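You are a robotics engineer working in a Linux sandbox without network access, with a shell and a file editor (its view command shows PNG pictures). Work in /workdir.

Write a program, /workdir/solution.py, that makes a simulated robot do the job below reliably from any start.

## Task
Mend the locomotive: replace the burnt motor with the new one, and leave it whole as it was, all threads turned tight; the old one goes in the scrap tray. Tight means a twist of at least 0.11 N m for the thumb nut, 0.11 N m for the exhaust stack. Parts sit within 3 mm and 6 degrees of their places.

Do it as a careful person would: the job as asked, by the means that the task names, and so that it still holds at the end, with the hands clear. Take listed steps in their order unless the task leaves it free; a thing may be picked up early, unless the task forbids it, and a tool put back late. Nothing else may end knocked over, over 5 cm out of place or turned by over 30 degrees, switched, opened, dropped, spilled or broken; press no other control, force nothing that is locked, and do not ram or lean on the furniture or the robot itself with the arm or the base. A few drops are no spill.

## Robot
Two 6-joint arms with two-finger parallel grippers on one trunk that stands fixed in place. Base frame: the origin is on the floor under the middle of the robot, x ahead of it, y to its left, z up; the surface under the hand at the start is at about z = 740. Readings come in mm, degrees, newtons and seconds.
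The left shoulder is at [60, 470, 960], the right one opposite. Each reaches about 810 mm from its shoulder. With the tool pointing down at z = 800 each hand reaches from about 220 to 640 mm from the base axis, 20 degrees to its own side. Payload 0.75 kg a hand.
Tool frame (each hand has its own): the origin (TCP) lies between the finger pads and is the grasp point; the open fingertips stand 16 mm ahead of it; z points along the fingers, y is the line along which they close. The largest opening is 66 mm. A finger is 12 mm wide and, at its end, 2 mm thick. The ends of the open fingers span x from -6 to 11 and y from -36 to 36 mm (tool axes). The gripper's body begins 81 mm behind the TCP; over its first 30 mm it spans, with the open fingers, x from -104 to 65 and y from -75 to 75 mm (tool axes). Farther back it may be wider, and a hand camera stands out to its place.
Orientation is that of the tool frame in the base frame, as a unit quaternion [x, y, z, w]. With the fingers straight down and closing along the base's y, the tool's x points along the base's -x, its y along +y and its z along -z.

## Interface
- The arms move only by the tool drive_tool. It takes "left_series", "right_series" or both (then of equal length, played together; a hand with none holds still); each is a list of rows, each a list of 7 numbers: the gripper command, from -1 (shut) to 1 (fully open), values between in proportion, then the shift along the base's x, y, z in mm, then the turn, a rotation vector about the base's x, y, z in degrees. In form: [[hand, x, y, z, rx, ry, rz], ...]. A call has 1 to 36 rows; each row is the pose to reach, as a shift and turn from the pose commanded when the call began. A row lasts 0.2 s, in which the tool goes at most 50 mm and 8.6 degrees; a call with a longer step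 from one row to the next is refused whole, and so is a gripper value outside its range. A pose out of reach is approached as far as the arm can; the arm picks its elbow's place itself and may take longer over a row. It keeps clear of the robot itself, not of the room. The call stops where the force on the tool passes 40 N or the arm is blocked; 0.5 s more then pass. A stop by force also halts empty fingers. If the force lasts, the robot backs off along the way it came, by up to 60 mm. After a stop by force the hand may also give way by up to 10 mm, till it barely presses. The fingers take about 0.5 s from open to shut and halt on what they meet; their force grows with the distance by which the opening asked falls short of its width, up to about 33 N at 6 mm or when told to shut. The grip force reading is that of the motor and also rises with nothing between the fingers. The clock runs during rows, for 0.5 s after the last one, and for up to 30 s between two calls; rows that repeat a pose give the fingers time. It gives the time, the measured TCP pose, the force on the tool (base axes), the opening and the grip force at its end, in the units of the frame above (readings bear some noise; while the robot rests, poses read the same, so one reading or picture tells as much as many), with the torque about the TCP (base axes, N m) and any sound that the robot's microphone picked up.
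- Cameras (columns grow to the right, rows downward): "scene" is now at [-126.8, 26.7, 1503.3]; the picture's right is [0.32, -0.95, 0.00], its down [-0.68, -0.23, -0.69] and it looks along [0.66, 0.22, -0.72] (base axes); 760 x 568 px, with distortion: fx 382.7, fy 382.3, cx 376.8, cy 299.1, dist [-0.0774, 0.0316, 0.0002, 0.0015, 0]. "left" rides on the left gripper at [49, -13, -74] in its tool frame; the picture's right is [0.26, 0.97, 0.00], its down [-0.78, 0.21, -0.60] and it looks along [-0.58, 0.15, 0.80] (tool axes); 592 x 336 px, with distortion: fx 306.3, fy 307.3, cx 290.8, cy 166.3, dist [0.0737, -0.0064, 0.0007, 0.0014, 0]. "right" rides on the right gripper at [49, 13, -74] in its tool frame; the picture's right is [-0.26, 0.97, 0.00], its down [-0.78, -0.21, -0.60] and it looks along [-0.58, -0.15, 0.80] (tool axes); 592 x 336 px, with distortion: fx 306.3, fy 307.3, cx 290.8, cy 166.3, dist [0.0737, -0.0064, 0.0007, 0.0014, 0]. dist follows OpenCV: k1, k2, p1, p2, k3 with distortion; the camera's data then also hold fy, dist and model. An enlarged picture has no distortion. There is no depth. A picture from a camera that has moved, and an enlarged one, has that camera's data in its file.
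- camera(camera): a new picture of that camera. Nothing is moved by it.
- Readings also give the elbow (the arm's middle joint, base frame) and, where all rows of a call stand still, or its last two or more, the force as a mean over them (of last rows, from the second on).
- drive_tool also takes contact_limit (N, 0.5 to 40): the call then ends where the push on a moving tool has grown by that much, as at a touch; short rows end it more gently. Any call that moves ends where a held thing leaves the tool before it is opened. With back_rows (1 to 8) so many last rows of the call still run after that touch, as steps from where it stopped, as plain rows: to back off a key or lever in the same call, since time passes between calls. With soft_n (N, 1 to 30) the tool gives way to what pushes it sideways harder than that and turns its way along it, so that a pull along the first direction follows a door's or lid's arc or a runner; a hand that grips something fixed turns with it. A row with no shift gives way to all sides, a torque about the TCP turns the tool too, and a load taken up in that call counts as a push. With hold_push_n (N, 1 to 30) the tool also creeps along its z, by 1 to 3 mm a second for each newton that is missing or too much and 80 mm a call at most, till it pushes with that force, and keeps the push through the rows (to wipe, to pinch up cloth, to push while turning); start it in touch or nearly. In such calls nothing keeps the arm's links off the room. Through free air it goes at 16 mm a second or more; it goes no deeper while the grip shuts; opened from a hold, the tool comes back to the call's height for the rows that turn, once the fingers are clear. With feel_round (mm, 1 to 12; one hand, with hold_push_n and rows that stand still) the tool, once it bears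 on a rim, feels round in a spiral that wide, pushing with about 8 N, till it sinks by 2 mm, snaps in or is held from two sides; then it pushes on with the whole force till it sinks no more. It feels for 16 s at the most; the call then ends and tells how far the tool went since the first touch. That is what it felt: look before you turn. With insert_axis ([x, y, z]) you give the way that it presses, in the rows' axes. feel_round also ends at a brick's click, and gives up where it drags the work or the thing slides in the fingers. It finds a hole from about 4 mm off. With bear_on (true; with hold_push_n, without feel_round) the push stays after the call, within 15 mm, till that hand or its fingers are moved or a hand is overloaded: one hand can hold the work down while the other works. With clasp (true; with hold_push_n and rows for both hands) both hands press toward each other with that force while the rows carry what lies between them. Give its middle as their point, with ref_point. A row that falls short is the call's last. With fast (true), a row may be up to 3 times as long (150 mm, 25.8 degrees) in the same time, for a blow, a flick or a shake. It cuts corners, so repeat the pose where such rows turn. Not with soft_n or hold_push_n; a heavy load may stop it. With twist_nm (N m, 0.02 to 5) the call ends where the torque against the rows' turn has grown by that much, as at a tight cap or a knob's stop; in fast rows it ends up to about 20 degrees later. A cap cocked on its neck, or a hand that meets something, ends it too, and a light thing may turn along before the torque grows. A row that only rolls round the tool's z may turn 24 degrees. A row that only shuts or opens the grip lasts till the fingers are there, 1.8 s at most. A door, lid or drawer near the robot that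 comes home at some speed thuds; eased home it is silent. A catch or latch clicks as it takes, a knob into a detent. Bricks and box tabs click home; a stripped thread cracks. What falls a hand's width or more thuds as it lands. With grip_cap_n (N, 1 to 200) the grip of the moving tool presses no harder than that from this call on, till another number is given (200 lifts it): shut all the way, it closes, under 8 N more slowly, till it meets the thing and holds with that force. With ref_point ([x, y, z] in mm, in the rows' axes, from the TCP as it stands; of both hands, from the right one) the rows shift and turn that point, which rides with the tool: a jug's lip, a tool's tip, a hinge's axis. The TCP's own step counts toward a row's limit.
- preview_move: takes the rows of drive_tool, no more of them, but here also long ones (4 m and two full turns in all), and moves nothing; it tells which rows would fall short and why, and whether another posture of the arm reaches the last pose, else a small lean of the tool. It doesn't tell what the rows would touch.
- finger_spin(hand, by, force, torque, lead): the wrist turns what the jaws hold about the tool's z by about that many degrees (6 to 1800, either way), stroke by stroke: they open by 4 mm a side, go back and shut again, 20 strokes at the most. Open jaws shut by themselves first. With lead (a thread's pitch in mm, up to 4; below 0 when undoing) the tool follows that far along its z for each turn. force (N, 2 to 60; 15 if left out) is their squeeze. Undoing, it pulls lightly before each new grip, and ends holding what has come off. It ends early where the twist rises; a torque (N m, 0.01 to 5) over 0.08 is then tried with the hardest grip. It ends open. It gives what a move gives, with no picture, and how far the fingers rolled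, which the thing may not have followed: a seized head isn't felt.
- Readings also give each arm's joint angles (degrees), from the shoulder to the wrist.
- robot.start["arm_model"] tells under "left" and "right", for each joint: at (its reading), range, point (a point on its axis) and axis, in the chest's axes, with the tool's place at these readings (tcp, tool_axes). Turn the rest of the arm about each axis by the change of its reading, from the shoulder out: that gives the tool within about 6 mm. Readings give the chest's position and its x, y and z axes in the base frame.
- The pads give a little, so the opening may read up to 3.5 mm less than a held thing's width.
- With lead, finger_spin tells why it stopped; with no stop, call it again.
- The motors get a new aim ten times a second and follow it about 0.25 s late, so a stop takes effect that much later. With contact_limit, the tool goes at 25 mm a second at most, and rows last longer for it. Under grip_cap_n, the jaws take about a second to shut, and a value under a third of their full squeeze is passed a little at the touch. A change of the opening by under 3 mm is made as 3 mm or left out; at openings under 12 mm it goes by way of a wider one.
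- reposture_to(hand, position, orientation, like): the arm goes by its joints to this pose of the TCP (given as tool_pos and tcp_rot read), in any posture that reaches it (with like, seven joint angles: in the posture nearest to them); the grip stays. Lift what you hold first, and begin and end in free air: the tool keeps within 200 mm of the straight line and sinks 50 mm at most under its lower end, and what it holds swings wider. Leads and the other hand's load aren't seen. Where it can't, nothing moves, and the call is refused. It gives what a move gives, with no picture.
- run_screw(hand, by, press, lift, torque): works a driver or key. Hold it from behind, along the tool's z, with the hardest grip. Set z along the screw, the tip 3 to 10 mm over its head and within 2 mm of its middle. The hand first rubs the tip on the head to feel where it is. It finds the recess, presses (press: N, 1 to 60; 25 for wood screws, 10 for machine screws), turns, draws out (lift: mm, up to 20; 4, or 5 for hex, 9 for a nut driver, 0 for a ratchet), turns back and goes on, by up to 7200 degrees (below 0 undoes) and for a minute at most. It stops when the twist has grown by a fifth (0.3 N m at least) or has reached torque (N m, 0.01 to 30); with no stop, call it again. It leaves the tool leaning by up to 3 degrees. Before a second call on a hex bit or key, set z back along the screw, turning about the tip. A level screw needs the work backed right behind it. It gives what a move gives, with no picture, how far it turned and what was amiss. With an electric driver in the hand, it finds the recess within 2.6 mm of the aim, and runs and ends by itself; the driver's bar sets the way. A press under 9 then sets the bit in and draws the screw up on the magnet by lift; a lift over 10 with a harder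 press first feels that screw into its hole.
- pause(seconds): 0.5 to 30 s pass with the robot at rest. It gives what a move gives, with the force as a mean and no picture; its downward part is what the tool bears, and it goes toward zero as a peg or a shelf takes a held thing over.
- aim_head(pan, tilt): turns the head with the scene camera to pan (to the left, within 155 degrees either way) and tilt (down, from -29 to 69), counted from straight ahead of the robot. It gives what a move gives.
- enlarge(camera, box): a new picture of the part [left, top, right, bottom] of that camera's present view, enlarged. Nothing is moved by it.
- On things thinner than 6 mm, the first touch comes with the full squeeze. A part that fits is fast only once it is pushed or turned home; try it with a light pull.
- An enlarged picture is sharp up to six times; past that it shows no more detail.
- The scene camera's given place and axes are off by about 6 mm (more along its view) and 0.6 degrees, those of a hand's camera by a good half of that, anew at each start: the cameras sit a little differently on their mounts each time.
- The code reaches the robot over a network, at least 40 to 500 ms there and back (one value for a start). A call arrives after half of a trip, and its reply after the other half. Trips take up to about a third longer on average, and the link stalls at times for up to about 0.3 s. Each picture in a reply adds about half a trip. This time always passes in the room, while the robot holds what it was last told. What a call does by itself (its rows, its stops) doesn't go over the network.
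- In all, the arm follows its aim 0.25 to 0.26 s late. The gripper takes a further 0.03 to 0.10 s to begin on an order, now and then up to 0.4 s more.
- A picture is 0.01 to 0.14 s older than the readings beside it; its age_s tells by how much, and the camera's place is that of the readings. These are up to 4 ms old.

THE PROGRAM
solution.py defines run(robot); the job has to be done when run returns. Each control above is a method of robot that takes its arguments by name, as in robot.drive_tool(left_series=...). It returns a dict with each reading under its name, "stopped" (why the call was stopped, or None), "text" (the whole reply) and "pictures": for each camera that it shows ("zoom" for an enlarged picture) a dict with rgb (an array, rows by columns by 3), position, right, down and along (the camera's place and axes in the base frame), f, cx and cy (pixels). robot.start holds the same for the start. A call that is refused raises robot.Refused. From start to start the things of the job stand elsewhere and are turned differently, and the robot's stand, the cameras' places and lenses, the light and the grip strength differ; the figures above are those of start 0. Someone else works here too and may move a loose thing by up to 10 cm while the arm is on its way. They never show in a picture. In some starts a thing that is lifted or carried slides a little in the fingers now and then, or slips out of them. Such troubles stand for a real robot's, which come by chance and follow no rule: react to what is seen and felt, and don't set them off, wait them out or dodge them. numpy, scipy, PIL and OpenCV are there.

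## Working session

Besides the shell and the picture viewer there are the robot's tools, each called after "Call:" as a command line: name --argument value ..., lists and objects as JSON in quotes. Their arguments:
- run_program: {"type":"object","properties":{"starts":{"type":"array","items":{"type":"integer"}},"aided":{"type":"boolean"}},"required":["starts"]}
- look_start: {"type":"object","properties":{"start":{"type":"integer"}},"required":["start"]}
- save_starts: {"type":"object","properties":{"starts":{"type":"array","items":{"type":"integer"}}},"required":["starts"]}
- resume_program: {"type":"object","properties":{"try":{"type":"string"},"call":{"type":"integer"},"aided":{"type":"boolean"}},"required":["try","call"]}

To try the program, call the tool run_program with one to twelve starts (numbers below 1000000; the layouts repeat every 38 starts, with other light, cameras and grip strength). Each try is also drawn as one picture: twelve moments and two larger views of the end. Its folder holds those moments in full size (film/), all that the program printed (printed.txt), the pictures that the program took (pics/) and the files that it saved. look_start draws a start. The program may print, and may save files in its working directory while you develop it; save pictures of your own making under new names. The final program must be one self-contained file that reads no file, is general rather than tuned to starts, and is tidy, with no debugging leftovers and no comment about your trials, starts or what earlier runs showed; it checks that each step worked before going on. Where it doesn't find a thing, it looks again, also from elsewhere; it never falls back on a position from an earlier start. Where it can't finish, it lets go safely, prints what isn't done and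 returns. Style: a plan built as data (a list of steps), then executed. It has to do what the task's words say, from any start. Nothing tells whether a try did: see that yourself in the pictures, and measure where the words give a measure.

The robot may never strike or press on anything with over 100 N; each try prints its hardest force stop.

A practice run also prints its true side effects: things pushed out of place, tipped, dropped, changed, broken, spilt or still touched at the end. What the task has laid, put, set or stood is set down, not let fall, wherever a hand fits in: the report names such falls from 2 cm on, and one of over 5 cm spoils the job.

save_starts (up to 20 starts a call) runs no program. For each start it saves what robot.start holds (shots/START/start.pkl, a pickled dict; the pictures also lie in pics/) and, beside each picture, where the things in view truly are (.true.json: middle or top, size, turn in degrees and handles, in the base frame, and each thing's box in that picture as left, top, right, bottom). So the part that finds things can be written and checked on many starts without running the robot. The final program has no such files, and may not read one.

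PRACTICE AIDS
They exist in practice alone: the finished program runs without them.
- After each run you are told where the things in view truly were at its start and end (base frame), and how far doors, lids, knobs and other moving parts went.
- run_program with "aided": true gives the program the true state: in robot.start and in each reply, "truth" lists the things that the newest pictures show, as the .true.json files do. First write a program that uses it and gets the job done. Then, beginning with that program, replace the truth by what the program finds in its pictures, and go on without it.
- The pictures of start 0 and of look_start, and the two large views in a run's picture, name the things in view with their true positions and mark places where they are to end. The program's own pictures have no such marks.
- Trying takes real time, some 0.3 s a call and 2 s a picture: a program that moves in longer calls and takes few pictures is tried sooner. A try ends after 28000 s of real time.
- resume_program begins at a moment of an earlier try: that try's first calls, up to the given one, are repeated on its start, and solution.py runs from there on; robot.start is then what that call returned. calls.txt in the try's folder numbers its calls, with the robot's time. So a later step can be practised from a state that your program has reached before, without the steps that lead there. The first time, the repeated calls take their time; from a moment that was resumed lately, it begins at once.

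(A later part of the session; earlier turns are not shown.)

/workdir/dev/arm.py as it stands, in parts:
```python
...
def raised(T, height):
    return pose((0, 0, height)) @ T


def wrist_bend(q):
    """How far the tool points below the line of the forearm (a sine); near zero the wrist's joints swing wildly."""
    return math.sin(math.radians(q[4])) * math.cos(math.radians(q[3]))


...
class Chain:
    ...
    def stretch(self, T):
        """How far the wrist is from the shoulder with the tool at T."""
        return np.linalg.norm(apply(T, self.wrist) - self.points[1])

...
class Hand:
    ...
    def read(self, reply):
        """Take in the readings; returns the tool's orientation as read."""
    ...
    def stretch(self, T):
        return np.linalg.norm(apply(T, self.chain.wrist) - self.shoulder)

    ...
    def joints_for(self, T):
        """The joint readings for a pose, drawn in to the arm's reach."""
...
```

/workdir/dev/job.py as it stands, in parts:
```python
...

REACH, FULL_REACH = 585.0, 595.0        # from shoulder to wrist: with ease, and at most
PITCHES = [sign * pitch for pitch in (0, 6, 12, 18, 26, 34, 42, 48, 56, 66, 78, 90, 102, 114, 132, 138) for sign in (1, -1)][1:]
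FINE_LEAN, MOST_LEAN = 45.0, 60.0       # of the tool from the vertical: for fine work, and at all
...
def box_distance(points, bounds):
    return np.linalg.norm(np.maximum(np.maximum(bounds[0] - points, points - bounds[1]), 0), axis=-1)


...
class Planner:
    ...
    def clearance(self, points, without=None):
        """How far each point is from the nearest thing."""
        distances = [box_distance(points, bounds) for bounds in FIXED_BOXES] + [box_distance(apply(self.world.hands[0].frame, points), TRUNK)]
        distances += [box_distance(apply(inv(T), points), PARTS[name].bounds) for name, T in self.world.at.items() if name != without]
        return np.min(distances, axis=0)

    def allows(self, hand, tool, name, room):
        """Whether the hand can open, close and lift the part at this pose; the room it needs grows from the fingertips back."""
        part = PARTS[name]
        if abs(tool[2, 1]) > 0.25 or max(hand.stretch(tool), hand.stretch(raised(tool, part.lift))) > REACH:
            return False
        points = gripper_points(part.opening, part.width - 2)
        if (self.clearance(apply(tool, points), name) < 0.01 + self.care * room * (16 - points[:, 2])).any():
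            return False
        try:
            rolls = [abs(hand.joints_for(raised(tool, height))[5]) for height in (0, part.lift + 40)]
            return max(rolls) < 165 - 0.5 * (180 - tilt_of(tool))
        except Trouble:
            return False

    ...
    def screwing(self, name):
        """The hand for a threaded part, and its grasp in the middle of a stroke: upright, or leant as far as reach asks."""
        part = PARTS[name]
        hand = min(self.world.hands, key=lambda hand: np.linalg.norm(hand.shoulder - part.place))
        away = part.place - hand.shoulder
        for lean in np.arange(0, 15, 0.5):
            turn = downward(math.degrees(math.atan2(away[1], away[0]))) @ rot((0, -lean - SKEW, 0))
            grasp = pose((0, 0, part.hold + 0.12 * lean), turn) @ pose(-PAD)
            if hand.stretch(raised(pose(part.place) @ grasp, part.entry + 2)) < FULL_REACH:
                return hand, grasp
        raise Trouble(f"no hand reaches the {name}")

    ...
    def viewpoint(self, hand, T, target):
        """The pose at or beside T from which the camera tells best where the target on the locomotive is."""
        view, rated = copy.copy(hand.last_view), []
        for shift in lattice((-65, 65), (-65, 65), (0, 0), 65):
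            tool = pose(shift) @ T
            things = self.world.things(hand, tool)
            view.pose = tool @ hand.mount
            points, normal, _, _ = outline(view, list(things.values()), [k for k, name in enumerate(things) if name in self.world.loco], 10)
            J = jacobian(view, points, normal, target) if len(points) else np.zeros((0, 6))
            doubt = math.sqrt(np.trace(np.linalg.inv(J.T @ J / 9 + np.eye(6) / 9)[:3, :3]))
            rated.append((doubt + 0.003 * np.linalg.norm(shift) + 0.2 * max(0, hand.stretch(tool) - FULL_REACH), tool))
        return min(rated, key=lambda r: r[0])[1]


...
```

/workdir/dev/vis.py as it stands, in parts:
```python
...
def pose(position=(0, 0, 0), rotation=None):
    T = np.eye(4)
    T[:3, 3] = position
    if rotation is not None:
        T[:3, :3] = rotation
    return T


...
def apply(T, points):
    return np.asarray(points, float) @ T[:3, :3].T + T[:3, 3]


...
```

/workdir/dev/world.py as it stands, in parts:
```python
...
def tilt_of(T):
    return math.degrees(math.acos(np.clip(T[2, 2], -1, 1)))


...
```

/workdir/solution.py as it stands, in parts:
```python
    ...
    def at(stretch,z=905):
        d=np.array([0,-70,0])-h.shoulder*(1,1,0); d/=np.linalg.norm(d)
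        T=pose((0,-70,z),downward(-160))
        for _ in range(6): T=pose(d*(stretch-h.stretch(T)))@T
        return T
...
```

```bash
cd /workdir/dev && cat harness.py sol_harness.py build.py t_plan.py t_tumble.py off.py; cat /tmp/b.py
```

```text
"""dev harness: logging, overlays, checkpoints"""
import sys, time, pickle, os, traceback, inspect
sys.path.insert(0,'/workdir/dev')
import numpy as np, cv2
cv2.setNumThreads(1)
import world as W, job as J, arm as A
from job import *
from dbg import draw
np.set_printoptions(precision=1,suppress=True,linewidth=200)
OUT=open('out.txt','w'); T0=time.time(); DRV=[]
def say(*a): print(*a,file=OUT,flush=True)
NAMES={'locomotive cab':'cab','engine bonnet':'bonnet','exhaust stack':'stack','locomotive chassis':'chassis','scrap tray':'tray','locomotive project board':'board'}
DROP={'hazard':0,'left':0}; RNG=np.random.default_rng(abs(hash(os.getcwd()[-12:]))%2**31)
def inject(s,kw):
    "practice only: let a carried part fall"
    held=M.world.held
    if not held or not DROP['left'] or not any(f.name=='travel' for f in traceback.extract_stack(limit=9)): return None
    key=held[0].name+'_series'; rows=[list(r) for r in kw[key]]; hit=np.flatnonzero(RNG.random(len(rows))<DROP['hazard'])
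    if not len(hit): return None
    k=hit[0]; DROP['left']-=1; g=min(1,2*(PARTS[held[1]].width+10)/66-1); rows=(rows+[rows[-1]]*3)[:min(36,k+3)]
    for r in rows[k:]: r[0]=g
    s.r.drive_tool(**{key:rows}); r=dict(s.r.drive_tool(**{key:[[-1,0,0,0,0,0,0]]})); s.n+=1
    say('   DROP',held[1],'near',(held[0].pose@pose(rotation=np.eye(3))@held[2])[:3,3]+rows[k][1:4],'gap',r[held[0].name+'_finger_gap'])
    r['stopped']='injected: the held thing left the tool; the commanded pose is now the measured one'; return r
class Counter:
    def __init__(s,robot): s.r=robot; s.n=0; s.start=robot.start; s.Refused=robot.Refused; s.last=robot.start; s.truth={}; s.C=None; s.note(robot.start)
    def note(s,r):
        s.fresh=[]
        for t in r.get('truth') or []:
            if 'centre' in t:
                k=NAMES.get(t['name'],t['name']); s.truth[k]=t; s.fresh.append(k)
                if k=='chassis' and s.C is None: s.C=np.array(t['centre'])*(1,1,0)
    def __getattr__(s,name):
        def f(**kw):
            r=(name=='drive_tool' and inject(s,kw)) or getattr(s.r,name)(**kw); s.n+=1; s.note(r)
            if 'left_tool_pos' in r: s.last=r
            if r.get('stopped'): say('   STOP',s.n,name,r['stopped'][:260])
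            snd=[l for l in r.get('text','').split('\n') if 'sound' in l.lower() or 'heard' in l.lower()]
            if snd: say('   SOUND',s.n,snd)
            return r
        return f
    def tell(s,*keys):
        return '; '.join('%s %s y%d t%d'%(k,np.array(t['centre'])-s.C,t['yaw'],t['tilt']) for k,t in s.truth.items() if any(x in k for x in keys) and s.C is not None)
VERBOSE=False; R=None; SAVE=0.42; CNT=[0]
_match=W.match
def match(view,things,names,pivot,sigma,**o):
    F=_match(view,things,names,pivot,sigma,**o)
    st=[sys._getframe(k).f_code.co_name for k in (1,2,3)]
    if 'search' in st[:2]: return F
    tag='loco' if 'chassis' in names else str(sorted(names)[0])
    if st[0]=='follow_loco' and F.score>.45 and np.abs(F.x).max()<.5: return F
    if st[0]!='confirm' or st[1]=='check_fitted' or F.score<.42 or np.abs(F.x[:2]).max()>4:
        say('   %d %s/%s %s x'%(R.n,st[1],st[0],tag),F.x,'s%.2f n%d'%(F.score,F.count))
    if SAVE and F.score<SAVE and (st[0]!='confirm' or st[1]=='check_fitted' or F.score<.5):
        B=[(sh,F.motion@T if k in names else T) for k,(sh,T) in things.items()]
        im=draw(view,B,[i for i,k in enumerate(things) if k in names],k=1,text='%d %s %.2f'%(R.n,tag,F.score)); CNT[0]+=1
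        os.makedirs('ov',exist_ok=True); cv2.imwrite('ov/%04d_%d_%s.jpg'%(R.n,CNT[0]%10,tag.replace(' ','')),im[...,::-1])
    return F
W.match=match
def wrap(cls,name,post):
    f=getattr(cls,name)
    def g(s,*a,**k):
        n0=R.n; r=f(s,*a,**k); post(s,r,n0,*a,**k); return r
    g.__name__=name; setattr(cls,name,g)
def tilt(T): return np.degrees(np.arcsin(T[:2,2]))
wrap(Hand,'ease',lambda h,r,n0,goal,point,*a,**k: (R.n>n0+2 or sys._getframe(2).f_code.co_name=='seat') and say('   %d ease x%d miss'%(R.n,R.n-n0),apply(h.pose,point)-goal))
wrap(Hand,'plumb',lambda h,r,n0,goal,point,*a,**k: sys._getframe(2).f_code.co_name in ('seat','comes_off') and say('   %d plumb x%d miss'%(R.n,R.n-n0),apply(h.pose,point)-goal))
wrap(Hand,'set_gap',lambda h,r,n0,gap: gap==0 and say('   %d shut gap %.1f pad'%(R.n,h.gap),apply(h.pose,PAD),'tilt',tilt(h.pose)))
wrap(Hand,'roll',lambda h,r,n0,*a,**k: h.grip<-.9 and say('   %d rolled to %.0f gap %.1f pad'%(R.n,h.q[5],h.gap),apply(h.pose,PAD),'tilt',tilt(h.pose),'M %.2f'%h.torque))
def _pressed(h,r,n0,*a,**k):
    held=M.world.held
    say('   %d press'%R.n,a,k,'foot',(h.pose@held[2])[:3,3] if held else apply(h.pose,PAD),'F',r[h.name+'_contact_force'],'|',' / '.join(l for l in r['text'].split('\n') if not l.startswith(("left joints","right joints",'left_','right_','chest','head','truth','time')))[:300])
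wrap(Hand,'press',_pressed)
wrap(Planner,'next_move',lambda p,r,n0,name,*a,**k: say('   plan',r.name,'PREPARES' if r.prepares else '','care',p.care,r.hand.name,'pitch %.0f'%np.degrees(np.arccos(-r.grasp[2,2])),'J6',[round(r.hand.joints_for(T@r.grasp)[5]) for T in (r.start,r.end)],'stretch',[round(r.hand.stretch(T@r.grasp)) for T in (r.start,r.end)],'from',r.start[:3,3],'t%d'%tilt_of(r.start),'to',r.end[:3,3],'t%d'%tilt_of(r.end),'lean',tilt(r.start@r.grasp),tilt(r.end@r.grasp)))
wrap(Mender,'recover',lambda m,r,n0,name: name in PARTS and say('   %d recovered'%R.n,name,name in m.world.at and apply(m.world.at[name],PARTS[name].shape.corners.mean(0)),name in m.world.at and 't%d'%tilt_of(m.world.at[name]),'fitted' if name in m.world.fitted else '','| true',R.tell(name.split()[-1] if 'motor' not in name else name)))
wrap(World,'search',lambda w,r,n0,views,name,*a: say('   %d search'%R.n,name,r and (w.at[name]@(*PARTS[name].shape.corners.mean(0),1))[:3],r and 't%d'%tilt_of(w.at[name]),'| true',R.tell(name.split()[-1] if 'motor' not in name else name)))
wrap(Planner,'screwing',lambda p,r,n0,name: sys._getframe(2).f_code.co_name!='onto_stud' and say('   screwing',name,r[0].name,'lean %.1f'%np.degrees(np.arccos(min(1,-r[1][2,2]))),'stretch %.0f'%r[0].stretch(pose(PARTS[name].place)@r[1])))
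wrap(Planner,'viewpoint',lambda p,r,n0,h,T,t: say('   viewpoint',(r-T)[:2,3]))
GOAL=[None]; _steer=Hand.steer
def steer(h,goal,point,*a):
    GOAL[0]=(np.array(goal),np.array(point)); _steer(h,goal,point,*a); GOAL[0]=None
Hand.steer=steer
_drive=Hand.drive
def drive(h,rows,slack,**o):
    q0,s0=h.q.copy(),h.slack.copy()
    try: return _drive(h,rows,slack,**o)
    finally: DRV.append(dict(n=R.n,hand=h.name,q0=q0,s0=s0,q1=h.q.copy(),rows=np.array(rows),slack=np.array(slack),opt=o,by=sys._getframe(2).f_code.co_name,held=M.world.held[1] if M.world.held else None,grip=h.grip,s1=h.slack.copy(),F=R.last[h.name+'_contact_force'],M=R.last[h.name+'_moment'],T=h.pose,gap=h.gap,rest=h.command()[1],t=R.last['time'],goal=GOAL[0]))
Hand.drive=drive
A.print=J.print=lambda *a: say('   ',*a) if 'took a twist' in a[0] else (say('!!',R.n,*a),say(''.join(traceback.format_exc(limit=-4).splitlines(True)[1:-1:3])),save('t%d'%R.n))
def _over(w,r,n0): h,name,g=w.held; say('   %d hangs at'%R.n,offset(pose(PARTS[name].place),h.pose@g))
wrap(World,'sight_over_place',_over)
wrap(World,'height_over_place',lambda w,r,n0,*a: say('   %d over place %.1f'%(R.n,r)))
def save(tag):
    w=M.world
    d=dict(n=R.n,C=R.C,hands=[{k:v for k,v in h.__dict__.items() if k!='robot'} for h in M.hands],world={k:v for k,v in w.__dict__.items() if k not in('robot','hands','held','tiles','last_tiles')},held=w.held and (w.held[0].name,)+w.held[1:],
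           extra={k:v for k,v in M.__dict__.items() if k not in ('hands','world','planner')})
    pickle.dump(d,open(tag+'.pkl','wb')); say('== saved',tag,'call',R.n,'t',R.last['time'],'real %.0f'%(time.time()-T0)); pickle.dump(DRV,open('drv.pkl','wb'))
def begin(robot,state=None):
    global R,M
    R=Counter(robot)
    if state:
        d=pickle.load(open(state,'rb'))
        if 'arm_model' not in R.start: R.start={**pickle.load(open('/workdir/shots/11/start.pkl','rb')),**R.start}
    M=Mender(R)
    if state:
        R.n=d['n']; R.C=d['C']
        for h,s in zip(M.hands,d['hands']): h.__dict__.update({'last_read':s['q'],**s})
        M.world.__dict__.update(d['world']); M.__dict__.update(d['extra'])
        if d['held']: M.world.held=([h for h in M.hands if h.name==d['held'][0]][0],)+tuple(d['held'][1:])
    return R,M
HAZARD=lambda k: 0
def steps(first,last):
    for k in range(first,last):
        action,name=J.PLAN[k]; say('STEP',k,action.__name__,name)
        DROP['left']=1; DROP['hazard']=HAZARD(k)
        M.perform(action,name)
        say('   at',M.world.at[name][:3,3] if name in M.world.at else None,'| true',R.tell(name.split()[-1] if 'motor' not in name else name)); save('s%d'%k)
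PROFILE='none'
def guarded(f):
    def run(robot):
        import cProfile; P=cProfile.Profile() if os.getcwd().endswith(PROFILE) else None
        try: P.runcall(f,robot) if P else f(robot)
        except Exception: say(traceback.format_exc(limit=-5)); save('fail')
        say('cpu %.0f'%time.process_time())
        if P: P.dump_stats('prof.out')
    return run
def breakaway(name):
    "undo a little, logging the torque; then tighten again"
    hand,grasp=M.planner.screwing(name); M.grip_thread(hand,name,grasp,STROKE-20); out=[]; r0=hand.rolled
    for a in [3]*8+[6]*6+[15]*8:
        M.stroke(hand,name,-a); out.append('%.0f:%.2f'%(r0-hand.rolled,-hand.torque))
    say('   BREAKAWAY',name,' '.join(out)); M.withdraw(hand,name); M.rest(); M.perform(Mender.screw_on,name)
import sys; sys.path.insert(0,'/workdir/dev')
from harness import *
@guarded
def run(robot):
    J.ATTEMPTS=4
    R,M=begin(robot); steps(0,15)
"""concatenate the modules into one file"""
import re,sys
HEAD='''"""Mend the locomotive: take it apart, scrap the burnt motor, fit the new one and put all back with the threads tight.

Things are found by fitting the edges of simple solid models to the cameras' pictures. The same fits correct the arms'
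readings, and a model of the joints' friction lets the soft arms be steered to a fraction of a millimetre.
PLAN, at the end, lists the steps. Units are mm, degrees, N and N m.
"""
import copy
import functools
import itertools
import math
from dataclasses import dataclass

import cv2
import numpy as np
from scipy.spatial import ConvexHull
from scipy.spatial.transform import Rotation
'''
out=HEAD
for m in ('vis','parts','arm','world','job'):
    s=open('/workdir/dev/%s.py'%m).read()
    out+='\n\n'+s[s.index('# ------'):].rstrip()+'\n'
open(sys.argv[1] if len(sys.argv)>1 else '/workdir/solution.py','w').write(out)
"""offline: plan the whole job for each known layout"""
from off import *
import json, glob
def world_for(n):
    M=Mender(Fake(n)); tr={t['name']:t for f in glob.glob('/workdir/shots/%d/pics/*.true.json'%n) for t in (lambda d: d if isinstance(d,list) else d.get('things',d))(json.load(open(f))) if 'centre' in t}
    C=next(np.add(tr[k]['centre'],d) for k,d in (('locomotive chassis',0),('engine bonnet',(0,28,0)),('scrap tray',(-50,290,0)),('locomotive project board',(35,0,0)),('locomotive cab',(0,-68,0))) if k in tr)*(1.,1,0)
    for h in M.hands: h.frame=pose(C); h.q=h.joints_for(M.rest_pose(h))
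    w=M.world; w.at['tray']=pose((50,-290,752)); m=tr.get('new motor',{'centre':C+(0,250,774),'tilt':0}); c=np.array(m['centre'])-C
    w.at['new motor']=pose((c[0],c[1],752)) if m['tilt']<45 else pose(c,rot((0,0,m['yaw']))@rot((0,90,0)))@pose((0,0,-22.5))
    return M,C
def tell(r):
    h,g,a,b=r.hand,r.grasp,r.start,r.end; return '%s%+d(%d,%d)'%(h.name[0],round(math.degrees(math.atan2(-(g[:3,:3].T@(0,0,1))[0],-g[2,2])*-1)),h.joints_for(a@g)[5],h.joints_for(b@g)[5])
def plan_all(M):
    w,p=M.world,M.planner; out=[]
    try:
      for act,name in PLAN[1:]:
        part=PARTS[name]; k=act.__name__; s=''; t=time.time()
        if k=='set_aside' and part.thread:
            h,g=p.screwing(name); end=p.spot_for(h,name,rolled(g,-STROKE)); s='%s~%.1f'%(h.name[0],np.degrees(np.arccos(min(1,-g[2,2]))))
        else:
            sp=p.spots(name) if k=='set_aside' else [w.at['tray']@pose((0,0,4))] if k=='scrap' else [pose(part.place)]
            f=(lambda T:p.onto_stud(name,T)) if k=='screw_on' else (lambda T:p.transfer(name,T,sp))
            for _ in range(5):
                r=p.next_move(name,f)
                if p.care<1: s+='CARE%.1f '%p.care
                if not r.prepares: break
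                w.at[r.name]=r.end; s+='VIA '+r.name[:2]+tell(r)+'@%d,%d t%d '%(*r.end[:2,3],tilt_of(r.end)); r=None
            s+=tell(r) if k!='screw_on' else ''; end=r.end
        if k=='set_aside': s+='@%d,%d'%tuple(end[:2,3])+('LYING' if end[2,2]<.9 else '')
        (w.fitted.discard if k in('scrap','set_aside') else w.fitted.add)(name); k=='scrap' and w.scrapped.add(name)
        if time.time()-t>3: s+=' [%.0fs]'%(time.time()-t)
        w.at[name]=end; out.append(name[:2]+' '+s) if s else 0
    except Exception as e: out.append('FAIL %s %s %r'%(name,s,e))
    return ' | '.join(out)
if __name__=='__main__':
  for n in map(int,sys.argv[1:]):
    M,C=world_for(n); t=time.time(); s=plan_all(M)
    print(n,C[:2],'%.0fs'%(time.time()-t),s,flush=True)
"""offline: plan the righting of fallen parts"""
from t_plan import *
rng=np.random.default_rng(int(sys.argv[1]))
for trial in range(int(sys.argv[2])):
    st=rng.choice([1,2,3,5,6,8,12,13,19]); M=restore('/workdir/runs/050_start%d/s7.pkl'%st); w,p=M.world,M.planner
    name=rng.choice(['rear nut','stack','new motor','cab']); part=PARTS[name]
    k=[i for i,(a,n) in enumerate(PLAN) if n==name][-1]
    for a,n in PLAN[8:k]: w.at[n]=pose(PARTS[n].place); w.fitted.add(n)
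    rests=[T for T in resting_poses(part) if not upright(T)]; tl=rng.choice(part.tumbles); rests=[T for T in rests if abs(tilt_of(T)-abs(tl))<1]
    while 1:
        T=pose((rng.uniform(-130,100),rng.uniform(-330,330),752),rot((0,0,rng.uniform(0,30))))@rests[rng.integers(len(rests))]
        if p.clearance(apply(T,lattice(*part.bounds.T,8))*(1,1,0)+(0,0,765),name).min()>8: break
    w.at[name]=T; s='%d %s t%d @%d,%d: '%(st,name,tilt_of(T),*T[:2,3]); t=time.time()
    f=(lambda T:p.onto_stud(name,T)) if part.thread else (lambda T:p.transfer(name,T,[pose(part.place)]))
    try:
        for _ in range(5):
            r=p.next_move(name,f)
            if p.care<1: s+='CARE%.1f '%p.care
            if not r.prepares: s+='DONE'; break
            w.at[r.name]=r.end; s+='VIA '+r.name[:2]+tell(r)+'@%d,%d t%d '%(*r.end[:2,3],tilt_of(r.end))
    except Trouble as e: s+='FAIL'
    print(s,'%.0fs'%(time.time()-t),flush=True)
"""offline: load a checkpoint without a robot"""
import pickle, sys, time
from job import *
from dbg import draw
from mont import mont
np.set_printoptions(precision=2,suppress=True,linewidth=200)
class Fake:
    Refused=ValueError
    def __init__(s,n=11): s.start=pickle.load(open('/workdir/shots/%d/start.pkl'%n,'rb'))
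def restore(f):
    d=pickle.load(open(f,'rb')); M=Mender(Fake())
    for h,s in zip(M.hands,d['hands']): h.__dict__.update(s)
    M.world.__dict__.update(d['world'])
    if d['held']: M.world.held=([h for h in M.hands if h.name==d['held'][0]][0],)+tuple(d['held'][1:])
    return M
def overlay(view,things,names,F,k=2):
    B=[(sh,F.motion@T if n in names else T) for n,(sh,T) in things.items()]
    return draw(view,B,[i for i,n in enumerate(things) if n in names],k=k,text='%.2f'%F.score)
import sys,json,re; sys.path.insert(0,'/workdir/dev')
from off import *
from pic import files
from dbg import load
run='/workdir/runs/054_start26'; F=files(run); M=restore('/workdir/runs/055_start26/s2.pkl'); h=M.hands[0]; w=M.world; ims=[]
w.at.pop('bonnet'); w.fitted.discard('bonnet')
for n in (210,227,233,239):
    v=load(F[n]); raw=v.pose@inv(h.stated_mount); h.q=h.chain.inverse(raw,np.array([0,30,80,0,70,140.])); v.pose=h.pose@h.mount; h.gap=51 if n>210 else 66
    th=w.things(h); T=pose(PARTS['bonnet'].place) if n==210 else h.pose@inv(pose((0,0,42),downward(90 if h.pose[1,0]<0 else -90))@pose(-PAD))
    th['bonnet']=(PARTS['bonnet'].shape,T)
    f=match(v,th,w.loco|{'board'}|({'bonnet'} if n==210 else set()),h.pose[:3,3],(8,8,8,2,2,2),reach=45,turns=(-2,0,2),tries=4)
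    b=match(v,th,{'bonnet'},T[:3,3]+(0,0,42),(3,3,3,3,3,3),reach=20)
    print(n,h.q,'tool',h.pose[:3,3],'loco',f.x,'%.2f'%f.score,f.count,'bonnet',b.x,'%.2f'%b.score,b.count,'foot',(inv(f.motion)@b.motion@T)[:3,3],rotvec(inv(f.motion)@b.motion@T))
    ims.append(overlay(v,th,w.loco|{'board'},f)); 
    if n in (210,227): ims.append(overlay(v,th,{'bonnet'},b))
mont(ims,cols=3,w=640)
```

```bash
cd /workdir/dev && python - <<'EOF'
s=open('job.py').read()
def rep(a,b):
    global s
    assert s.count(a)==1,(a,s.count(a))
    s=s.replace(a,b)
rep('''REACH, FULL_REACH = 585.0, 595.0        # from shoulder to wrist: with ease, and at most
''','''EASY_REACH, REACH, FULL_REACH = 575.0, 585.0, 595.0         # from shoulder to wrist: to look, to carry, and at most
''')
rep('''        distances += [box_distance(apply(inv(T), points), PARTS[name].bounds) for name, T in self.world.at.items() if name != without]
''','''        distances += [box_distance(apply(inv(T), points), bounds) for name, T in self.world.at.items() if name != without
                      for bounds in PARTS[name].walls or [PARTS[name].bounds]]
''')
rep('''            rolls = [abs(hand.joints_for(raised(tool, height))[5]) for height in (0, part.lift + 40)]
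            return max(rolls) < 165 - 0.5 * (180 - tilt_of(tool))
''','''            postures = [hand.joints_for(raised(tool, height)) for height in (0, part.lift + 40)]
            return all(wrist_bend(q) > 0.3 and abs(q[5]) < 165 - 0.5 * (180 - tilt_of(tool)) for q in postures)
''')
rep('''            if hand.stretch(raised(pose(part.place) @ grasp, part.entry + 2)) < FULL_REACH:
''','''            if hand.stretch(raised(pose(part.place) @ grasp, part.entry + 2)) < min(EASY_REACH + 3 + 1.3 * lean, FULL_REACH):
''')
rep('''0.2 * max(0, hand.stretch(tool) - FULL_REACH), tool))''','''0.2 * max(0, hand.stretch(tool) - REACH), tool))''')
open('job.py','w').write(s)
EOF
export OMP_NUM_THREADS=1; ls /workdir/shots; (timeout 550 python t_plan.py 0 1 2 3 4 5 6 > /tmp/p1.txt 2>&1 &  timeout 550 python t_plan.py 8 9 11 > /tmp/p2.txt 2>&1; wait; cat /tmp/p1.txt /tmp/p2.txt)
```

```text
0
1
10
11
12
13
14
15
16
17
18
19
2
3
4
5
6
7
8
9
0 [435. 105.] 7s ca l+0(37,27)@-136,236 | st l~6.0@-138,-89 | bo l+0(136,142)@-136,44 | re l~1.0@-138,-164 | fr l~1.0@-94,-134 | ba l+0(134,99)@78,281 | bu VIA bul+26(106,145)@-128,-237 t0 r+0(-6,33) [5s] | ne l+0(-13,-14) | ba l+0(99,134) | bo l+0(142,136) | ca l+0(27,37)
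1 [435.  55.] 3s ca l+0(42,34)@-136,251 | st r~4.0@-138,-89 | bo l+12(133,134)@-136,44 | re l~1.0@83,178 | fr l~6.5@-138,-134 | ba l+0(138,109)@78,251 | bu r+26(127,-45) | ne l+0(-10,-11) | ba l+0(109,138) | bo l+12(134,133) | ca l+0(34,42)
2 [435. -95.] 4s ca r+18(-119,-121)@-136,-242 | st r~1.0@-138,-89 | bo r+0(-46,-29)@-136,44 | re r~1.0@-5,-178 | fr r~1.0@-94,-119 | ba r+0(-45,-54)@93,-44 | bu r+0(-16,11) | ne l+42(70,117) | ba r+0(-54,-45) | bo r+0(-29,-46) | ca r+18(-121,-119)
3 [485. -45.] 2s ca l+26(-119,-98)@-122,281 | st r~1.0@-138,-89 | bo r+12(126,95)@-150,-265 | re r~10.5@-123,14 | fr r~1.5@-123,74 | ba r+12(127,135)@-163,-14 | bu r+6(131,-68) | ne l+42(76,110) | ba r+12(135,127) | bo r+12(95,126) | ca l+26(-98,-119)
4 [435. -45.] 18s ca l+18(-119,-108)@-122,281 | st r~1.0@-138,-89 | bo r+0(-43,-58)@-136,-280 | re r~4.0@-123,14 | fr r~1.0@-123,74 | ba r+0(-42,-34)@-106,-44 | bu r+0(-12,17) | ne VIA nel+78(129,151)@-128,201 t90 VIA nel-48(-23,-132)@21,276 t0 l+26(-21,130) [16s] | ba r+0(-34,-42) | bo r+0(-58,-43) | ca l+18(-108,-119)
5 [385. -45.] 2s ca l+0(-126,-130)@-49,191 | st r~1.0@-94,-209 | bo r+0(-39,-35)@-92,-103 | re r~1.0@-79,-283 | fr r~1.0@-79,-343 | ba r+0(-38,-56)@-35,-237 | bu r+0(-8,19) | ne l+18(71,140) | ba r+0(-56,-38) | bo r+0(-35,-39) | ca l+0(-130,-126)
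6 [435.   5.] 2s ca l+0(45,45)@-136,221 | st r~1.0@-138,-89 | bo r+12(133,103)@-136,-280 | re l~4.5@-123,14 | fr r~1.5@-108,-149 | ba r+12(135,151)@-120,88 | bu r+6(138,-60) | ne l+12(0,136) | ba r+12(151,135) | bo r+12(103,133) | ca l+0(45,45)
8 [385. -95.] 6s ca r+6(-122,-137)@-93,-212 | st r~1.0@-94,-358 | bo r+0(-42,-27)@-92,59 | re r~1.0@38,-178 | fr r~1.0@-49,-343 | ba r+0(-41,-37)@-106,-88 | bu r+0(-11,12) | ne l+34(-14,129) | ba r+0(-37,-41) | bo r+0(-27,-42) | ca r+6(-137,-122)
9 [385.   5.] 3s ca l+0(50,27)@-93,340 | st r~1.0@-94,-209 | bo r+0(-35,-31)@-92,-103 | re l~1.0@83,268 | fr r~1.0@-79,-283 | ba r+0(-35,-50)@-35,-237 | bu r+0(-5,25) | ne l+6(7,143) | ba r+0(-50,-35) | bo r+0(-31,-35) | ca l+0(27,50)
11 [385.  55.] 3s ca l+0(46,39)@-93,221 | st r~1.0@-94,-209 | bo l+0(143,155)@-92,-103 | re l~1.0@-64,357 | fr l~1.0@-94,29 | ba l+0(142,118)@78,192 | bu r+12(142,-47) | ne l+0(-34,-7) | ba l+0(118,142) | bo l+0(155,143) | ca l+0(39,46)
```

Call:
save_starts --starts '[20,21,22,23,24,25,26,27,28,29]'

```text
shots/20: start.pkl, pics/000_scene.true.json, pics/000_right.true.json, pics/000_left.true.json
shots/21: start.pkl, pics/000_scene.true.json, pics/000_right.true.json, pics/000_left.true.json
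shots/22: start.pkl, pics/000_scene.true.json, pics/000_right.true.json, pics/000_left.true.json
shots/23: start.pkl, pics/000_scene.true.json, pics/000_right.true.json, pics/000_left.true.json
shots/24: start.pkl, pics/000_scene.true.json, pics/000_right.true.json, pics/000_left.true.json
shots/25: start.pkl, pics/000_scene.true.json, pics/000_right.true.json, pics/000_left.true.json
shots/26: start.pkl, pics/000_scene.true.json, pics/000_right.true.json, pics/000_left.true.json
shots/27: start.pkl, pics/000_scene.true.json, pics/000_right.true.json, pics/000_left.true.json
shots/28: start.pkl, pics/000_scene.true.json, pics/000_right.true.json, pics/000_left.true.json
shots/29: start.pkl, pics/000_scene.true.json, pics/000_right.true.json, pics/000_left.true.json
```

```bash
cd /workdir/dev && export OMP_NUM_THREADS=1; (timeout 550 python t_plan.py 20 21 22 23 24 > /tmp/p1.txt 2>&1 &  timeout 550 python t_plan.py 25 26 27 28 29 > /tmp/p2.txt 2>&1; wait; cat /tmp/p1.txt /tmp/p2.txt); cd ../runs; grep -h screwing 05[0-5]_*/out.txt | sort | uniq -c | sort -k6 -n | awk '{print}' | tail -30
```

```text
20 [485. -45.] 4s ca l+26(-119,-96)@-136,71 | st r~1.0@-138,-89 | bo r+12(126,95)@-150,-265 | re r~10.5@-49,-193 | fr r~1.5@-64,-253 | ba r+12(127,113)@-91,-133 | bu r+6(131,-68) | ne l+42(27,110) | ba r+12(113,127) | bo r+12(95,126) | ca l+26(-96,-119)
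21 [385. -45.] 3s ca l+0(-126,-132)@-93,266 | st r~1.0@-94,-209 | bo r+0(-39,-35)@-92,-103 | re r~1.0@-79,-283 | fr r~1.0@-79,-343 | ba r+0(-38,-56)@-35,-237 | bu r+0(-8,19) | ne l+18(-43,140) | ba r+0(-56,-38) | bo r+0(-35,-39) | ca l+0(-132,-126)
22 [385.  55.] 2s ca l+0(46,17)@-93,340 | st r~1.0@-94,-209 | bo l+0(143,155)@-92,-103 | re l~1.0@-94,193 | fr l~1.0@-94,29 | ba l+0(142,102)@50,326 | bu r+12(142,-47) | ne l+0(-2,-7) | ba l+0(102,142) | bo l+0(155,143) | ca l+0(17,46)
23 [435. -95.] 32s ca r+18(-119,-121)@-136,-242 | st r~1.0@-138,-89 | bo r+0(-46,-29)@-136,44 | re r~1.0@-5,-178 | fr r~1.0@-94,-119 | ba r+0(-45,-54)@93,-44 | bu r+0(-16,11) | ne VIA nel+90(-145,-92)@-165,176 t90 VIA nel-56(50,-136)@-53,237 t0 r-34(4,-89) [30s] | ba r+0(-54,-45) | bo r+0(-29,-46) | ca r+18(-121,-119)
24 [435. 105.] 4s ca l+0(37,3)@37,340 | st l~6.0@-138,-89 | bo l+0(136,142)@-136,44 | re l~1.0@-138,-164 | fr l~1.0@-138,283 | ba l+0(134,124)@-148,207 | bu VIA bul+26(106,145)@-128,-237 t0 r+0(-6,33) [3s] | ne l+0(0,-14) | ba l+0(124,134) | bo l+0(142,136) | ca l+0(3,37)
25 [435.   5.] 2s ca l+0(46,21)@-64,340 | st r~1.0@-138,-89 | bo r+12(133,103)@-136,-280 | re l~4.5@-123,14 | fr r~1.5@-108,-149 | ba r+12(135,152)@-134,88 | bu r+6(138,-60) | ne l+12(11,136) | ba l+12(133,136) | bo r+12(103,133) | ca l+0(21,46)
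26 [385. 105.] 3s ca l+0(41,22)@-93,266 | st l~1.0@-123,-179 | bo l+0(140,142)@-92,59 | re l~1.0@38,357 | fr l~1.0@-79,-149 | ba l+0(139,117)@78,148 | bu r+26(136,-39) | ne l+0(16,-10) | ba l+0(117,139) | bo l+0(142,140) | ca l+0(22,41)
27 [385. -45.] 2s ca l+0(-125,-136)@-93,295 | st r~1.0@-94,-209 | bo r+0(-39,-35)@-92,-103 | re r~1.0@-79,-283 | fr r~1.0@-79,-343 | ba r+0(-38,-56)@-35,-237 | bu r+0(-8,19) | ne l+18(-46,140) | ba r+0(-56,-38) | bo r+0(-35,-39) | ca l+0(-136,-125)
28 [385.  55.] 3s ca l+0(46,17)@-93,340 | st r~1.0@-94,-209 | bo l+0(143,155)@-92,-103 | re l~1.0@-94,178 | fr l~1.0@-94,29 | ba l+0(142,101)@78,326 | bu r+12(142,-47) | ne l+0(29,-7) | ba l+0(101,142) | bo l+0(155,143) | ca l+0(17,46)
29 [485. 105.] 5s ca l+0(34,26)@-136,221 | st l~12.5@-138,-89 | bo l+12(125,124)@-150,44 | re l~1.0@-64,357 | fr l~6.0@-153,-164 | ba l+0(131,98)@78,281 | bu VIA bul+26(107,144)@-165,-237 t0 r+0(-7,30) [3s] | ne l+0(16,-18) | ba l+0(98,131) | bo l+12(124,125) | ca l+0(26,34)
      2    screwing stack right lean 1.0 stretch 481
      2    screwing stack right lean 1.0 stretch 483
      2    screwing stack right lean 1.0 stretch 484
      2    screwing stack right lean 1.0 stretch 487
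      2    screwing stack right lean 1.0 stretch 517
      2    screwing stack right lean 1.0 stretch 525
      2    screwing stack right lean 1.0 stretch 549
      2    screwing stack right lean 1.0 stretch 563
      3    screwing stack right lean 1.0 stretch 451
      3    screwing stack right lean 1.0 stretch 490
      3    screwing stack right lean 1.0 stretch 491
      3    screwing stack right lean 1.0 stretch 551
      3    screwing stack right lean 1.0 stretch 552
      3    screwing stack right lean 1.0 stretch 553
      3    screwing stack right lean 1.0 stretch 556
      3    screwing stack right lean 1.0 stretch 557
      3    screwing stack right lean 1.0 stretch 559
      3    screwing stack right lean 1.0 stretch 560
      3    screwing stack right lean 1.0 stretch 588
      3    screwing stack right lean 1.0 stretch 589
      3    screwing stack right lean 1.0 stretch 590
      4    screwing stack right lean 1.0 stretch 453
      4    screwing stack right lean 1.0 stretch 558
      5    screwing stack right lean 1.0 stretch 486
      1    screwing stack left lean 2.0 stretch 591
      2    screwing stack left lean 2.5 stretch 591
      1    screwing stack left lean 3.0 stretch 591
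      2    screwing stack left lean 3.5 stretch 590
      2    screwing stack left lean 3.5 stretch 591
      1    screwing stack left lean 12.5 stretch 591
```

```bash
cd /workdir/runs; grep -H screwing 05[0-5]_*/out.txt | awk '{ if ($(NF-2)>1.2) print }' | sed 's/\/out.txt://' | sort -u | head -60; for r in 055_start29 055_start20; do echo == $r; grep -n "STEP\|!!\|twist\|STOP\|screwing" $r/out.txt | cut -c1-220 | head -70; done
```

```text
050_start1   screwing front nut left lean 3.0 stretch 591
050_start1   screwing front nut left lean 3.0 stretch 592
050_start1   screwing front nut left lean 3.5 stretch 591
050_start13   screwing front nut left lean 2.0 stretch 593
050_start13   screwing front nut left lean 3.0 stretch 592
050_start17   screwing stack left lean 3.5 stretch 590
050_start3   screwing rear nut right lean 10.0 stretch 591
050_start3   screwing rear nut right lean 10.0 stretch 592
050_start3   screwing rear nut right lean 9.5 stretch 591
050_start6   screwing rear nut left lean 1.5 stretch 592
050_start6   screwing rear nut left lean 2.0 stretch 591
050_start6   screwing rear nut left lean 2.0 stretch 592
051_start1   screwing front nut left lean 3.0 stretch 591
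051_start17   screwing stack left lean 3.0 stretch 591
051_start17   screwing stack left lean 3.5 stretch 590
051_start3   screwing rear nut right lean 9.5 stretch 591
052_start0   screwing stack left lean 2.0 stretch 591
052_start0   screwing stack left lean 2.5 stretch 591
052_start17   screwing stack left lean 3.5 stretch 591
055_start20   screwing front nut right lean 2.5 stretch 591
055_start20   screwing rear nut right lean 12.0 stretch 591
055_start20   screwing rear nut right lean 13.0 stretch 592
055_start29   screwing front nut left lean 2.5 stretch 591
055_start29   screwing stack left lean 12.5 stretch 591
== 055_start29
1:STEP 0 get_ready locomotive
18:STEP 1 set_aside cab
26:STEP 2 set_aside stack
27:   screwing stack left lean 12.5 stretch 591
73:STEP 3 set_aside bonnet
86:STEP 4 set_aside rear nut
87:   screwing rear nut left lean 1.0 stretch 553
129:STEP 5 set_aside front nut
130:   screwing front nut left lean 2.5 stretch 591
168:STEP 6 set_aside ballast
178:STEP 7 scrap burnt motor
188:!! 611 Trouble with the burnt motor: the burnt motor is not where it was.
200:!! 622 Trouble with the burnt motor: the burnt motor is not where it was.
212:!! 633 Trouble with the burnt motor: the burnt motor is not where it was.
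228:!! 659 Trouble with the burnt motor: the burnt motor is not where it was.
== 055_start20
1:STEP 0 get_ready locomotive
16:STEP 1 set_aside cab
25:STEP 2 set_aside stack
26:   screwing stack right lean 1.0 stretch 564
57:STEP 3 set_aside bonnet
65:STEP 4 set_aside rear nut
66:   screwing rear nut right lean 12.0 stretch 591
73:!! 246 Trouble with the rear nut: the right camera does not find the locomotive.
81:   screwing rear nut right lean 13.0 stretch 592
127:STEP 5 set_aside front nut
128:   screwing front nut right lean 1.0 stretch 591
165:STEP 6 set_aside ballast
175:STEP 7 scrap burnt motor
185:STEP 8 put_on new motor
218:STEP 9 put_on ballast
243:STEP 10 screw_on front nut
244:   screwing front nut right lean 1.0 stretch 588
296:!! 817 Trouble with the front nut: the right camera does not find the locomotive.
305:   screwing front nut right lean 2.5 stretch 591
308:!! 827 Trouble with the front nut: the right camera does not find the locomotive.
316:   screwing front nut right lean 2.5 stretch 591
319:!! 837 Trouble with the front nut: the right camera does not find the locomotive.
327:   screwing front nut right lean 2.5 stretch 591
346:   STOP 918 drive_tool stopped in row 7 (right hand): the torque grew by the amount asked; the commanded pose is now the measured one
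351:    The front nut took a twist of 0.27 N m.
354:STEP 11 screw_on rear nut
355:   screwing rear nut right lean 13.0 stretch 592
422:   STOP 1092 drive_tool stopped in row 12 (right hand): the torque grew by the amount asked; the commanded pose is now the measured one
449:    The rear nut took a twist of 0.29 N m.
453:STEP 12 put_on bonnet
457:!! 1163 Trouble with the bonnet: the bonnet is not where it was.
468:!! 1174 Trouble with the bonnet: the bonnet is not where it was.
479:!! 1185 Trouble with the bonnet: the bonnet is not where it was.
490:!! 1196 Trouble with the bonnet: the bonnet is not where it was.
```

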